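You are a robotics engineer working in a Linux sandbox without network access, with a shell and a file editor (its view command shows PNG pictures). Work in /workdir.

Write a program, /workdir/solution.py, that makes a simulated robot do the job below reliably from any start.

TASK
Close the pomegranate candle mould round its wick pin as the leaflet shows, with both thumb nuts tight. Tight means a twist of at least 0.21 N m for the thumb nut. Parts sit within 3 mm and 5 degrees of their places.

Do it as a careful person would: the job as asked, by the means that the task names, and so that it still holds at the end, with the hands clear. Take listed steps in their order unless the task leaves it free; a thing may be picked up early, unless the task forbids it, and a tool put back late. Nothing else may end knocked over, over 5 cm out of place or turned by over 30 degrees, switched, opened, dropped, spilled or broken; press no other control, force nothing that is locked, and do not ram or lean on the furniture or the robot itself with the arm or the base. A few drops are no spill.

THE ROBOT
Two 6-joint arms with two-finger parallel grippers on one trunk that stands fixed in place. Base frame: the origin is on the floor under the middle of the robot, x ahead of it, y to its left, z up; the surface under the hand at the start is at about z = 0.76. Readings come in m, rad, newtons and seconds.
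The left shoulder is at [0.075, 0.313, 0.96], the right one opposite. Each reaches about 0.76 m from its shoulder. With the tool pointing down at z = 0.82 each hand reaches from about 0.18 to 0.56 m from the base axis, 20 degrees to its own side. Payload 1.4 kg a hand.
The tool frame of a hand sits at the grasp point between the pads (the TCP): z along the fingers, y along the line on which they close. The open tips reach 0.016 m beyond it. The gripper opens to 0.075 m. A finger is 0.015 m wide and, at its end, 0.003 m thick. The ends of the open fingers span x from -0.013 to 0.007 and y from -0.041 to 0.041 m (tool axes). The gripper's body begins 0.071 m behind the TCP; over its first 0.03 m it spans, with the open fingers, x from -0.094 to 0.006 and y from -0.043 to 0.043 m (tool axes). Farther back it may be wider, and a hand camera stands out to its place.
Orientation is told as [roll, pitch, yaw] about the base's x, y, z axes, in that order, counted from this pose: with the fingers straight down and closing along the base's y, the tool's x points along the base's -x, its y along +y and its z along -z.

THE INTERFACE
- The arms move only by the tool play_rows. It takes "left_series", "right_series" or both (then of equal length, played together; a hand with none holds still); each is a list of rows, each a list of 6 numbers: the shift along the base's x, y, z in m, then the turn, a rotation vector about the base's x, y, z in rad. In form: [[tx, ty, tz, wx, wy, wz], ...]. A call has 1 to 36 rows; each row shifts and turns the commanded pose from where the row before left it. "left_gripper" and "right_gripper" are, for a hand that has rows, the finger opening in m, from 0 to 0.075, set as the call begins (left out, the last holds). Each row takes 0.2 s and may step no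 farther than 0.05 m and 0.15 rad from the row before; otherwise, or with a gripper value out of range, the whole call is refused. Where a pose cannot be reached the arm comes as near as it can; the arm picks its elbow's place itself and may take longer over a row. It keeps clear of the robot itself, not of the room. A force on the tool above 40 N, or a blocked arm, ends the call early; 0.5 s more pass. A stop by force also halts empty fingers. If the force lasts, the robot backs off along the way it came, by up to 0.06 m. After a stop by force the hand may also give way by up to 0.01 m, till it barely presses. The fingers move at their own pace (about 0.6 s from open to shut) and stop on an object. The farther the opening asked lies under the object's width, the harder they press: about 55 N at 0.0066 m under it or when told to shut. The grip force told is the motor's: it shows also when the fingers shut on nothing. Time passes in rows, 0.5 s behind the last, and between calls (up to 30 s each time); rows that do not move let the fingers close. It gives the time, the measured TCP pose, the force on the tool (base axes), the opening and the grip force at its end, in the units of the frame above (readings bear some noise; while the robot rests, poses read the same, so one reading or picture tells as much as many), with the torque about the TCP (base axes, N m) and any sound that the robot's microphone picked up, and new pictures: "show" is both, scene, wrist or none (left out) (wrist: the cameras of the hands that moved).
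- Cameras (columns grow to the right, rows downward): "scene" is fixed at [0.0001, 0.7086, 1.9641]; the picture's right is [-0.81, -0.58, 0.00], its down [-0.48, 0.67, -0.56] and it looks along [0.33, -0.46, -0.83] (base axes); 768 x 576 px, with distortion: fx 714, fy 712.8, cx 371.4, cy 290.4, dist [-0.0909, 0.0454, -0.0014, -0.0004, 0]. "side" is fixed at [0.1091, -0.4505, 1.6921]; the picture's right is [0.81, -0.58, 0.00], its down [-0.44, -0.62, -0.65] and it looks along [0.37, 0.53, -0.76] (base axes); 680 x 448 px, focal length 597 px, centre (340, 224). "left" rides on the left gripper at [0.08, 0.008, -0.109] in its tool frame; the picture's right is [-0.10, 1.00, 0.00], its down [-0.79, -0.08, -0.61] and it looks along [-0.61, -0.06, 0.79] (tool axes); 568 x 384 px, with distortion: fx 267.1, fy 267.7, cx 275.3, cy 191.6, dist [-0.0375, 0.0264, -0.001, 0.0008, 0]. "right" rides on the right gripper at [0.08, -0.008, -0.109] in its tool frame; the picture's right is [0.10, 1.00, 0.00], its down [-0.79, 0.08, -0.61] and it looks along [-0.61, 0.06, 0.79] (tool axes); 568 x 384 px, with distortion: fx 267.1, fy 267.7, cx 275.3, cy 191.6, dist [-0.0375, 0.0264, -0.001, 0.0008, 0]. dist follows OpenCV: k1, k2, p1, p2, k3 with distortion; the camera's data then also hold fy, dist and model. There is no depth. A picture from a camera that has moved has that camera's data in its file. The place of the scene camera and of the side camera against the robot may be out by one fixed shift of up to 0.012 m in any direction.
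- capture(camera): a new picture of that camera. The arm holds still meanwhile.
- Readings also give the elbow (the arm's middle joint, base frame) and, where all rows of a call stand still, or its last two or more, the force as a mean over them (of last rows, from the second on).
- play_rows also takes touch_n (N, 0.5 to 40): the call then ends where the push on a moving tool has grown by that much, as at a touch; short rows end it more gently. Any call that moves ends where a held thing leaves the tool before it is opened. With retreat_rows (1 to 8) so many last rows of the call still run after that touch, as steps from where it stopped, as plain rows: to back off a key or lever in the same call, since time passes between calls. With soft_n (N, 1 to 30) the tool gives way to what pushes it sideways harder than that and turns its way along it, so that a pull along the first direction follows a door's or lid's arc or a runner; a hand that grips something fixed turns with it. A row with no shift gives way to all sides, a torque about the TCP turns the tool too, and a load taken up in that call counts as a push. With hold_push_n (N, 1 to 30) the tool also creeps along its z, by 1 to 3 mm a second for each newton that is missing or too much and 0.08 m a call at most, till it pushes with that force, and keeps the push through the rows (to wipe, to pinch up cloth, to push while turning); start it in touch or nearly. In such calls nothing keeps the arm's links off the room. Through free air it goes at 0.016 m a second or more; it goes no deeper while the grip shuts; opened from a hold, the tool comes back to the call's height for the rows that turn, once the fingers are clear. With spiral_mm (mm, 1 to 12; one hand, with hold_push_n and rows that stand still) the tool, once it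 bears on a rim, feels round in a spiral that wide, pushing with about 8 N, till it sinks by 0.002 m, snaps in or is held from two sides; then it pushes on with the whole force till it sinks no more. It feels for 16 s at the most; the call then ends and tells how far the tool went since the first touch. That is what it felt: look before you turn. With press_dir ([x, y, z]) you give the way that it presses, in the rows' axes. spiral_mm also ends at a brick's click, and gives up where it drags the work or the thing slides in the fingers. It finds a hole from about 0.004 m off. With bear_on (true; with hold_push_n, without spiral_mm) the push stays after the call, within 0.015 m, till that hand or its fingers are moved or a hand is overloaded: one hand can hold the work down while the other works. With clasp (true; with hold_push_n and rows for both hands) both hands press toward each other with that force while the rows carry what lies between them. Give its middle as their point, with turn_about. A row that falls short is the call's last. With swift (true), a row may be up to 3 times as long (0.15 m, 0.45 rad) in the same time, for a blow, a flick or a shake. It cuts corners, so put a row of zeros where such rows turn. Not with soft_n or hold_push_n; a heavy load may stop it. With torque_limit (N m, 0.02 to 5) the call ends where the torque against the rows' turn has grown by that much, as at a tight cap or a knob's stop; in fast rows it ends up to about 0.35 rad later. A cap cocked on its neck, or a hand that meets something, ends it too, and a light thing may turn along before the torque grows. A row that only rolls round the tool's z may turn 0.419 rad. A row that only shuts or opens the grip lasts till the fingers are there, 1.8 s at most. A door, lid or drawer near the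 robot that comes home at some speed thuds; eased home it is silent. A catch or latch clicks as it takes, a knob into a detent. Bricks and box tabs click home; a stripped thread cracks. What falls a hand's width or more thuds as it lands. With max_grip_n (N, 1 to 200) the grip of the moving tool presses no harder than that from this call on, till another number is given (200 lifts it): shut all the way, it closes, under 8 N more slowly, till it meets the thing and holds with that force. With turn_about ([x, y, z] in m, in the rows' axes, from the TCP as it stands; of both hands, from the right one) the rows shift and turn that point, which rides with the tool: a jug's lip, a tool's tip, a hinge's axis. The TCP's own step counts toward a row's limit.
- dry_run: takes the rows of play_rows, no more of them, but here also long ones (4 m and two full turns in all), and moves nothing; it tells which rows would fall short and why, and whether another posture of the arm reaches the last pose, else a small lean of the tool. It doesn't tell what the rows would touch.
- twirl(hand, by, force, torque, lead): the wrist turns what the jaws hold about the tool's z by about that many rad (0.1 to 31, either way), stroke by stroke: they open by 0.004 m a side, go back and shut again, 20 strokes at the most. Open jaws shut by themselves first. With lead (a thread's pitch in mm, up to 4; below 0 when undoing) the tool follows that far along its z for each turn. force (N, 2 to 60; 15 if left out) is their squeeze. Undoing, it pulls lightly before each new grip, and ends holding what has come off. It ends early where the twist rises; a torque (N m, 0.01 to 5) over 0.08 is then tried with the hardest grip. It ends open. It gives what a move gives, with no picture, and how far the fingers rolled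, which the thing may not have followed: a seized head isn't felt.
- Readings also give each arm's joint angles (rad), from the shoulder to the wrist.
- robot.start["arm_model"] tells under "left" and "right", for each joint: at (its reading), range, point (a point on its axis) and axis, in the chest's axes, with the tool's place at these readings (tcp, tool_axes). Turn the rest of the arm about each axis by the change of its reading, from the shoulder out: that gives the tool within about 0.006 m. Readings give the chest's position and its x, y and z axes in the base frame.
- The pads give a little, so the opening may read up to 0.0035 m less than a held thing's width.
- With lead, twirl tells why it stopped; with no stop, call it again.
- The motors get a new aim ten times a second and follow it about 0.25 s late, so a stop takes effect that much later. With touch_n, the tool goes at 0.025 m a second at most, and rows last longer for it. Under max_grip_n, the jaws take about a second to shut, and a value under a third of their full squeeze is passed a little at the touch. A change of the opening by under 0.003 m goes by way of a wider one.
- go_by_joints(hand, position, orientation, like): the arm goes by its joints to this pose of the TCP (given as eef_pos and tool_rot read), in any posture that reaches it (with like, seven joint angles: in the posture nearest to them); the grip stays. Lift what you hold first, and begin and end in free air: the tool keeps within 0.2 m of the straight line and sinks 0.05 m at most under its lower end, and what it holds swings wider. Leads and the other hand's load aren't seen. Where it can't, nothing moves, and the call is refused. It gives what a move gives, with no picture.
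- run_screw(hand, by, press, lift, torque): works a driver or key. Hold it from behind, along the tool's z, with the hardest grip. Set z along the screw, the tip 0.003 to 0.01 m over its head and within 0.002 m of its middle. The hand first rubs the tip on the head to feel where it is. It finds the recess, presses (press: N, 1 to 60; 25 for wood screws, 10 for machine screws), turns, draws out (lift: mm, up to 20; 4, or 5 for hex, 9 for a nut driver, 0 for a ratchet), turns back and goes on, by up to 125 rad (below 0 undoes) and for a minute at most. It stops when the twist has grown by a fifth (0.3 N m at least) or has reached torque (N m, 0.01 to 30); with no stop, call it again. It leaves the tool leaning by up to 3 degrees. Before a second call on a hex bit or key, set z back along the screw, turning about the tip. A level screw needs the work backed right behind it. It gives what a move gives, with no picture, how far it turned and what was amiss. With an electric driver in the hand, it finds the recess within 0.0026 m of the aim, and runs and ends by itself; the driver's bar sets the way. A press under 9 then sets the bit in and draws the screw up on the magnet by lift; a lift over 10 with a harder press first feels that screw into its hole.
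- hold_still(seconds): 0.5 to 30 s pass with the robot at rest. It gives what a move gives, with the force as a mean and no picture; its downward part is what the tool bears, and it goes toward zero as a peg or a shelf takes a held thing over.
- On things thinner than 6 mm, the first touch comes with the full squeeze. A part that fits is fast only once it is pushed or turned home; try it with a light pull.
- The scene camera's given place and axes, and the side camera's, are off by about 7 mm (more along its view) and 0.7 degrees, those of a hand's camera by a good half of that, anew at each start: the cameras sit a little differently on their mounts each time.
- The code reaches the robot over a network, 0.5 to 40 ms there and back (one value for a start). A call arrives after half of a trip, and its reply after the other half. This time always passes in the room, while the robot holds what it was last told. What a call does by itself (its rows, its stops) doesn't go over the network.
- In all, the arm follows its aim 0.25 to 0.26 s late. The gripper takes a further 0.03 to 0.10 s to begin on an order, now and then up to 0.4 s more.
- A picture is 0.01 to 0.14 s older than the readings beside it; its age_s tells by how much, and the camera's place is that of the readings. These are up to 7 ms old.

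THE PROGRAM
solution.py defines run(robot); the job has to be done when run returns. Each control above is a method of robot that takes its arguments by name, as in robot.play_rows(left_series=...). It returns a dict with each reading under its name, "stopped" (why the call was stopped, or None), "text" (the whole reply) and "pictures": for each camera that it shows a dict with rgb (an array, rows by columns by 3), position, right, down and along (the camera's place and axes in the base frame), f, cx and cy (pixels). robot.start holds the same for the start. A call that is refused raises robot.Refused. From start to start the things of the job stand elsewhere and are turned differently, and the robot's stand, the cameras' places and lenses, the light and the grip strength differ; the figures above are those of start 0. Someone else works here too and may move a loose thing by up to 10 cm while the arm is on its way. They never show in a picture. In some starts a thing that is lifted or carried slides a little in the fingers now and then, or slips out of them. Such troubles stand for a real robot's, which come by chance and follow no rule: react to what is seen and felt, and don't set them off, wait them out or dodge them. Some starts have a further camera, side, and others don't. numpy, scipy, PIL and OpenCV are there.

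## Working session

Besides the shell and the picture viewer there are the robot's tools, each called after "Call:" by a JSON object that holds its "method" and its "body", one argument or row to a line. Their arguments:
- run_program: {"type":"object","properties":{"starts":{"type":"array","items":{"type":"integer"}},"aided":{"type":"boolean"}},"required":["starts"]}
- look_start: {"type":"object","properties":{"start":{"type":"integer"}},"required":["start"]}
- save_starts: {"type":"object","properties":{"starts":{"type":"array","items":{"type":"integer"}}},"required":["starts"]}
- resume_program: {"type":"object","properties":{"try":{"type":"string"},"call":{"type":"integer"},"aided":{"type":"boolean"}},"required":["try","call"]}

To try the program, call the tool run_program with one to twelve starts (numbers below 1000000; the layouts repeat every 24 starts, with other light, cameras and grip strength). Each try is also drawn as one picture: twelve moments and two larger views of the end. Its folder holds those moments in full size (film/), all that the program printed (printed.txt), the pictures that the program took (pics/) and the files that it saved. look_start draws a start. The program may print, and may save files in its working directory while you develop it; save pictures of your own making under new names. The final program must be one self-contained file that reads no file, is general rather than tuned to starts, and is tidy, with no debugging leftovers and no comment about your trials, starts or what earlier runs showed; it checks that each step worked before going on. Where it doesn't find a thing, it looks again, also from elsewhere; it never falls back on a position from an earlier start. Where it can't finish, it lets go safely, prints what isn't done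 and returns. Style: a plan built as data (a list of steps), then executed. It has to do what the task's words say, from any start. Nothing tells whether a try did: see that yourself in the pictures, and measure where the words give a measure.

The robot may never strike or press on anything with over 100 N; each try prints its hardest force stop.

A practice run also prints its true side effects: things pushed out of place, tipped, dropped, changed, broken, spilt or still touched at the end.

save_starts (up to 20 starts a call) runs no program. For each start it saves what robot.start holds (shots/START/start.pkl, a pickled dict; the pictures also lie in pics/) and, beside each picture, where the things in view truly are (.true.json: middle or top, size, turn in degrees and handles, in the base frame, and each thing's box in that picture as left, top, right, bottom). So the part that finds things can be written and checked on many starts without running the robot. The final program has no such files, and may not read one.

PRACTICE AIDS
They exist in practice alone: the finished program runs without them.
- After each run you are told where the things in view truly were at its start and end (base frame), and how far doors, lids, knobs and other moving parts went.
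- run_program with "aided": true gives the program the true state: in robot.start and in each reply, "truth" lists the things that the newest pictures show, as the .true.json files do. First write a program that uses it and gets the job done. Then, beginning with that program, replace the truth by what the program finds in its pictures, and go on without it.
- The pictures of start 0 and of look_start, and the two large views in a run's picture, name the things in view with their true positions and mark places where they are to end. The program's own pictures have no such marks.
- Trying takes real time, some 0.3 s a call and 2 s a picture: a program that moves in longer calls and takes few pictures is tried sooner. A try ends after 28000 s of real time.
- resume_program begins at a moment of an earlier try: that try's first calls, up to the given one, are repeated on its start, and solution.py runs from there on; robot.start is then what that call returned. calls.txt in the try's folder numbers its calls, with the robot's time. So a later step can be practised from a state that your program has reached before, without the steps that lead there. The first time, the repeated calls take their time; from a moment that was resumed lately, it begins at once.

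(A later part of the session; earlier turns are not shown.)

```bash
cd /workdir && cat src/30_vision.py && cat kin.py ex_base.py ex1.py
```

```text
# ---------------------------------------------------------------- seeing

Fit = namedtuple("Fit", "pose info match seen")  # pose in the camera, its information, share of edges found, share in view


class View:
    """One picture, with what is needed to lay shapes on it."""

    def __init__(self, picture):
        self.rgb = picture["rgb"]
        self.size = np.array(self.rgb.shape[1::-1])
        self.focal = np.array([picture["f"], picture.get("fy", picture["f"])])
        self.centre = np.array([picture["cx"], picture["cy"]])
        self.dist = np.array(picture.get("dist", np.zeros(5)), float)
        axes = np.array([picture[name] for name in ("right", "down", "along")]).T
        self.camera = pose(Rotation.from_matrix(axes).as_matrix(), picture["position"])
        smooth = cv2.GaussianBlur(self.rgb.astype(np.float32), (0, 0), 0.7)
        smooth *= 130 / max(np.median(smooth[self.size[1] // 2:]), 30)
        self.slopes = [cv2.Scharr(smooth, -1, dx, 1 - dx) / 32 for dx in (1, 0)]
        red, green, blue = np.log(smooth + 12).transpose(2, 0, 1)
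        pink = red + blue - 2 * green
        self.pink = pink - np.median(pink)
        self.yellow = (red + green) / 2 - blue
        self.red = red - green
        self.grey = smooth.mean(2)
        self.hidden = np.zeros(self.grey.shape, np.uint8)
        self.drops = self.find_drops()

    def find_drops(self):
        """Middles of the small spots that are redder than all round them."""
        lift = cv2.morphologyEx(self.red, cv2.MORPH_TOPHAT, cv2.getStructuringElement(cv2.MORPH_ELLIPSE, (21, 21)))
        peak = cv2.dilate(lift, np.ones((7, 7), np.uint8))
        count, labels, stats, _ = cv2.connectedComponentsWithStats(((lift > 0.6 * peak) & (lift > 0.16) & (self.pink > 0.12)).astype(np.uint8))
        rows, columns = np.nonzero(labels)
        label, weight = labels[rows, columns], (lift - 0.55 * peak)[rows, columns]
        sums = [np.bincount(label, weight * value, count) for value in (columns, rows, 1)]
        small = (stats[:, 2:4].max(1) < 20) & (sums[2] > 0)
        return np.c_[sums[0], sums[1]][small] / sums[2][small, None]

    def project(self, points):
        flat = points[..., :2] / np.maximum(points[..., 2:], 0.01)
        x, y = np.moveaxis(np.clip(flat, -3, 3), -1, 0)
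        k1, k2, p1, p2, k3 = self.dist
        r = np.minimum(x * x + y * y, 2)
        gain = 1 + r * (k1 + r * (k2 + r * k3))
        bent = np.stack([x * gain + 2 * p1 * x * y + p2 * (r + 2 * x * x), y * gain + p1 * (r + 2 * y * y) + 2 * p2 * x * y], -1)
        return bent * self.focal + self.centre

    def ray(self, pixel):
        point = np.r_[(pixel - self.centre) / self.focal, 1]
        for _ in range(4):
            point[:2] += (pixel - self.project(point)) / self.focal
        return unit(point)

    def on_level(self, pixel, height):
        """The place in the room at this height that the pixel shows."""
        way = self.camera[:3, :3] @ self.ray(np.asarray(pixel, float))
        return self.camera[:3, 3] + way * (height - self.camera[2, 3]) / min(way[2], -0.05)

    def outline(self, hulls, margin=3):
        """A mask of convex bodies that are given in the camera's frame."""
        mask = np.zeros_like(self.hidden)
        for hull in hulls:
            if hull[:, 2].max() > 0.01:
                cv2.fillConvexPoly(mask, cv2.convexHull(np.round(self.project(hull)).astype(np.int32)), 1)
        return cv2.dilate(mask, np.ones((2 * margin + 1,) * 2, np.uint8))

    def free(self, pixels, hidden=None):
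        at = np.clip(np.round(pixels).astype(int), 0, self.size - 1)
        inside = ((pixels > 2) & (pixels < self.size - 3)).all(-1)
        return inside & ((self.hidden if hidden is None else hidden)[at[..., 1], at[..., 0]] == 0)

    @staticmethod
    def sample(image, pixels):
        pixels = pixels.astype(np.float32)
        return cv2.remap(image, pixels[..., 0], pixels[..., 1], cv2.INTER_CUBIC, borderMode=cv2.BORDER_REPLICATE)

    def motion(self, T, points):
        """How the points' pixels move with a small step of the pose T."""
        x, y, z = apply(T, points).T
        lens = np.zeros((len(points), 2, 3))
        lens[:, 0, 0], lens[:, 1, 1], lens[:, 0, 2], lens[:, 1, 2] = 1 / z, 1 / z, -x / z ** 2, -y / z ** 2
        lens = lens * self.focal[:, None] @ T[:3, :3]
        return np.concatenate([lens, np.cross(points[:, None], lens)], 2)

    def lay(self, shape, T):
        """The shape's edge points at the pose T, their pixels and the edges' normals in the picture."""
        edges = np.vstack(shape.edges(inv(T)[:3, 3] / MM))
        points = edges[:, :3] * MM
        pixels = self.project(apply(T, points))
        along = unit(self.project(apply(T, points + edges[:, 3:] * 1e-4)) - pixels)
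        return points, pixels, np.c_[-along[:, 1], along[:, 0]]

    def edges_near(self, pixels, normals, reach):
        """Along each normal: where the picture has edges that run the right way, and how clear they are."""
        steps = np.arange(-reach - 0.5, reach + 0.6, 0.5)
        gx, gy = (self.sample(slope, pixels[:, None] + steps[:, None] * normals[:, None]) for slope in self.slopes)
        nx, ny = normals.T[:, :, None, None]
        across, along = norm(gx * nx + gy * ny, axis=2), norm(gy * nx - gx * ny, axis=2)
        before, here, after = across[:, :-2], across[:, 1:-1], across[:, 2:]
        fine = np.clip(0.5 * (before - after) / (before - 2 * here + after - 1e-6), -0.5, 0.5)
        clear = np.maximum(here ** 2 - 2 * along[:, 1:-1] ** 2, 0) / (here ** 2 + 25) * ((here > before) & (here >= after))
        return steps[1:-1] + 0.5 * fine, clear * (1 + np.minimum(here, 40) / 40) / 2

    def fit(self, shape, guess, prior, reach=8, hidden=None):
        """The pose near the guess at which the shape's edges and wax drops lie best on the picture."""
        T = guess
        for width in (reach, max(reach / 2, 2), 2):
            points, pixels, normals = self.lay(shape, T)
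            free = self.free(pixels, hidden) & (apply(T, points)[:, 2] > 0.03)
            if free.sum() < 12:
                return Fit(guess, np.zeros((6, 6)), 0.0, 0.0)
            places, clear = self.edges_near(pixels[free], normals[free], width)
            slope = np.einsum("ni,nij->nj", normals[free], self.motion(T, points[free]))
            spots = self.project(apply(T, shape.drops))
            shown = self.free(spots, hidden)
            gaps, spot_slope = self.drops[None] - spots[shown, None], self.motion(T, shape.drops[shown])
            step, drift = np.zeros(6), step_between(guess, T)
            for blur in np.geomspace(width / 2, max(width / 6, 0.5), 6):
                like = clear * np.exp(-0.5 * ((places - (slope @ step)[:, None]) / blur) ** 2)
                share = like / (like.sum(1, keepdims=True) + 0.15)
                spot_like = np.exp(-0.25 * ((gaps - (spot_slope @ step)[:, None]) ** 2).sum(2) / blur ** 2)
                spot_share = 10 * spot_like / (spot_like.sum(1, keepdims=True) + 0.1)
                info = (slope.T * share.sum(1) @ slope + np.einsum("n,nij,nik->jk", spot_share.sum(1), spot_slope, spot_slope))
                pull = slope.T @ (share * places).sum(1) + np.einsum("nm,nmi,nij->j", spot_share, gaps, spot_slope)
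                noise = (2 * blur) ** 2
                step = np.linalg.solve(info / noise + prior, pull / noise - prior @ drift)
            T = nudged(T, step)
        match = (share.sum() + spot_share.sum()) / (free.sum() + 10 * shown.sum())
        return Fit(T, info, match, free.mean())
import numpy as np, cv2
from scipy.spatial.transform import Rotation
DOWN = np.diag([-1.0, 1.0, -1.0])
def rot(v): return cv2.Rodrigues(np.asarray(v, float))[0]
def rotvec(R): return Rotation.from_matrix(R).as_rotvec()
def pose(R=None, p=(0,0,0)):
    T=np.eye(4); T[:3,3]=p
    if R is not None: T[:3,:3]=R
    return T
def inv(T): return pose(T[:3,:3].T, -T[:3,:3].T@T[:3,3])
def rmat(rpy): return Rotation.from_euler('xyz',rpy).as_matrix()@DOWN
class Kin:
    def __init__(s, start, h):
        m=start['arm_model'][h]; keep=[0,1,3,4,5,6]
        A=np.array(start['chest axes']).T; c=np.array(start['chest position'])
        s.at=np.array(m['at'])[keep]; s.range=np.array(m['range'])[keep]
        s.pt=np.array(m['point'])[keep]@A.T+c; s.ax=np.array(m['axis'])[keep]@A.T
        s.ax/=np.linalg.norm(s.ax,axis=1)[:,None]
        s.home=pose(Rotation.from_matrix(A@np.array(m['tool_axes']).T).as_matrix(),A@m['tcp']+c)
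    def fk(s,q,jac=False):
        T=np.eye(4); ax=[];pt=[]
        for a,p,d in zip(s.ax,s.pt,q-s.at):
            ax.append(T[:3,:3]@a); pt.append(T[:3,:3]@p+T[:3,3])
            R=rot(a*d); T=T@pose(R,p-R@p)
        T=T@s.home
        if not jac: return T
        ax=np.array(ax);pt=np.array(pt)
        return T,np.hstack([np.cross(ax,T[:3,3]-pt),ax]).T
    def ik(s,T,q=None):
        if q is None:
            d=T[:3,3]-s.pt[0]; d0=s.home[:3,3]-s.pt[0]
            q=np.array([s.at[0]+s.ax[0,2]*(np.arctan2(d[1],d[0])-np.arctan2(d0[1],d0[0])),0.7,1.1,1.2,1.57,0])
            F=s.fk(q); x=F[:3,:3].T@T[:3,0]; q[5]=np.arctan2(x[1],x[0])*np.sign(s.ax[5]@s.home[:3,2])
        q=q.copy()
        for i in range(40):
            F,J=s.fk(q,True); e=np.r_[T[:3,3]-F[:3,3],rotvec(T[:3,:3]@F[:3,:3].T)]
            if np.abs(e).max()<1e-5: break
            d=np.linalg.solve(J.T@J+1e-5*np.eye(6),J.T@e); q+=d*min(1,0.4/np.abs(d).max())
            q[2]=max(q[2],0.12)
        ok=np.abs(e).max()<1e-3 and (q>s.range[:,0]+0.03).all() and (q<s.range[:,1]-0.03).all()
        return q,ok
import pickle
def rz(a): return rot([0,0,a])
def ry(a): return rot([0,a,0])
def rx(a): return rot([a,0,0])
class Arm:
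    def __init__(s,robot,h,log):
        s.robot=robot; s.h=h; s.k=Kin(robot.start,h); s.log=log; s.take(robot.start); s.cmd=s.T.copy()
    def take(s,r):
        s.r=r; s.T=pose(rmat(r[s.h+'_tool_rot']),r[s.h+'_eef_pos']); s.q=np.array(r[s.h+'_joint angles'])[[0,1,3,4,5,6]]
    def play(s,Ts,grip=None,tag='',**kw):
        for i in range(0,len(Ts),36):
            rows=[]
            for T in Ts[i:i+36]:
                rows.append([float(v) for v in np.r_[T[:3,3]-s.cmd[:3,3],rotvec(T[:3,:3]@s.cmd[:3,:3].T)]]); s.cmd=T.copy()
            k=dict(kw); k[s.h+'_series']=rows
            if grip is not None: k[s.h+'_gripper']=grip
            r=s.robot.play_rows(**k); s.take(r)
            s.log.append(dict(h=s.h,tag=tag,cmd=s.cmd.copy(),r={a:b for a,b in r.items()}))
            if r['stopped'] or 'reach' in r['text']: print('!!',tag,r['stopped'],[l for l in r['text'].split('\n') if 'reach' in l])
            if r['stopped']: s.cmd=s.T.copy(); break
        return r
    def goj(s,T,**kw):
        q,ok=s.k.ik(T)
        if not ok: print('no ik',T[:3,3],q); return None
        q0,_=s.k.ik(s.cmd,s.q)
        P=[s.k.fk(q0+(q-q0)*t) for t in np.linspace(0,1,9)]
        n=int(max(max(np.linalg.norm(a[:3,3]-b[:3,3])/0.035,np.linalg.norm(rotvec(a[:3,:3]@b[:3,:3].T))/0.12) for a,b in zip(P,P[1:]))*8)+1
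        return s.play([s.k.fk(q0+(q-q0)*t) for t in np.arange(1,n+1)/n]+[T],**kw)
    def line(s,T,step=0.02,hold=0,**kw):
        d=T[:3,3]-s.cmd[:3,3]; w=rotvec(T[:3,:3]@s.cmd[:3,:3].T)
        n=int(max(np.linalg.norm(d)/step,np.linalg.norm(w)/0.1))+1
        return s.play([pose(rot(w*t)@s.cmd[:3,:3],s.cmd[:3,3]+d*t) for t in np.arange(1,n+1)/n]+[T]*hold,**kw)
    def err(s): return np.round(np.r_[(s.T[:3,3]-s.cmd[:3,3])*1000,np.degrees(rotvec(s.T[:3,:3]@s.cmd[:3,:3].T))],2)
def truth(robot):
    T={}
    for t in robot.start['truth']: T.setdefault(t['name'],[]).append(t)
    return T
def tool(p,yaw,pitch=0,roll=0): return pose(rz(yaw)@ry(-pitch)@rx(roll)@DOWN,p)
def run(robot):
    log=[]; A={h:Arm(robot,h,log) for h in('left','right')}; T=truth(robot)
    rng=np.random.default_rng(int(robot.start['left_eef_pos'][0]*1e4))
    try:
      for h,sg in(('left',1),('right',-1)):
        A[h].goj(tool([0.33,0.33*sg,1.0],0,0.2),show='wrist',tag='over')
      for h,sg,names in(('left',1,[('mould clamp plate',0,6),('lower mould half',0,3),('wick pin',0,2)]),('right',-1,[('mould clamp plate',0,6),('upper mould half',0,3),('thumb nut',0,2),('thumb nut',1,2)])):
        a=A[h]; home=a.cmd.copy()
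        a.goj(tool([0.33,0.12*sg,1.0],-0.2*sg,0.2),show='wrist',tag='over')
        for w in(0.05,0.025,0.0,0.075):
            a.play([a.cmd]*3,grip=w,show='wrist',tag='grip')
        for n,i,cnt in names:
            if len(T.get(n,[]))<=i: continue
            c=np.array(T[n][i]['centre']); k=0
            az=np.arctan2(*(c-a.k.pt[0])[[1,0]])
            for it in range(300):
                if k>=cnt: break
                R=tool([0,0,0],az+rng.uniform(-1.3,1.3),rng.uniform(-0.1,0.5))[:3,:3]
                d=rng.uniform(0.17,0.26) if 'mould' in n else rng.uniform(0.14,0.2)
                view=R@np.array([-0.42,0,0.91])
                p=c-view*d-R@np.array([0.08,0,-0.109])
                if p[2]<(0.84 if 'nut' in n else 0.885) or not a.k.ik(pose(R,p))[1]: continue
                if 'nut' in n and k==0: a.goj(pose(R,p+[0,0,0.04]))
                a.goj(pose(R,p),show='wrist',tag=n); k+=1
        a.goj(home)
    finally:
        pickle.dump(dict(start=robot.start,log=log),open('log.pkl','wb'))
```

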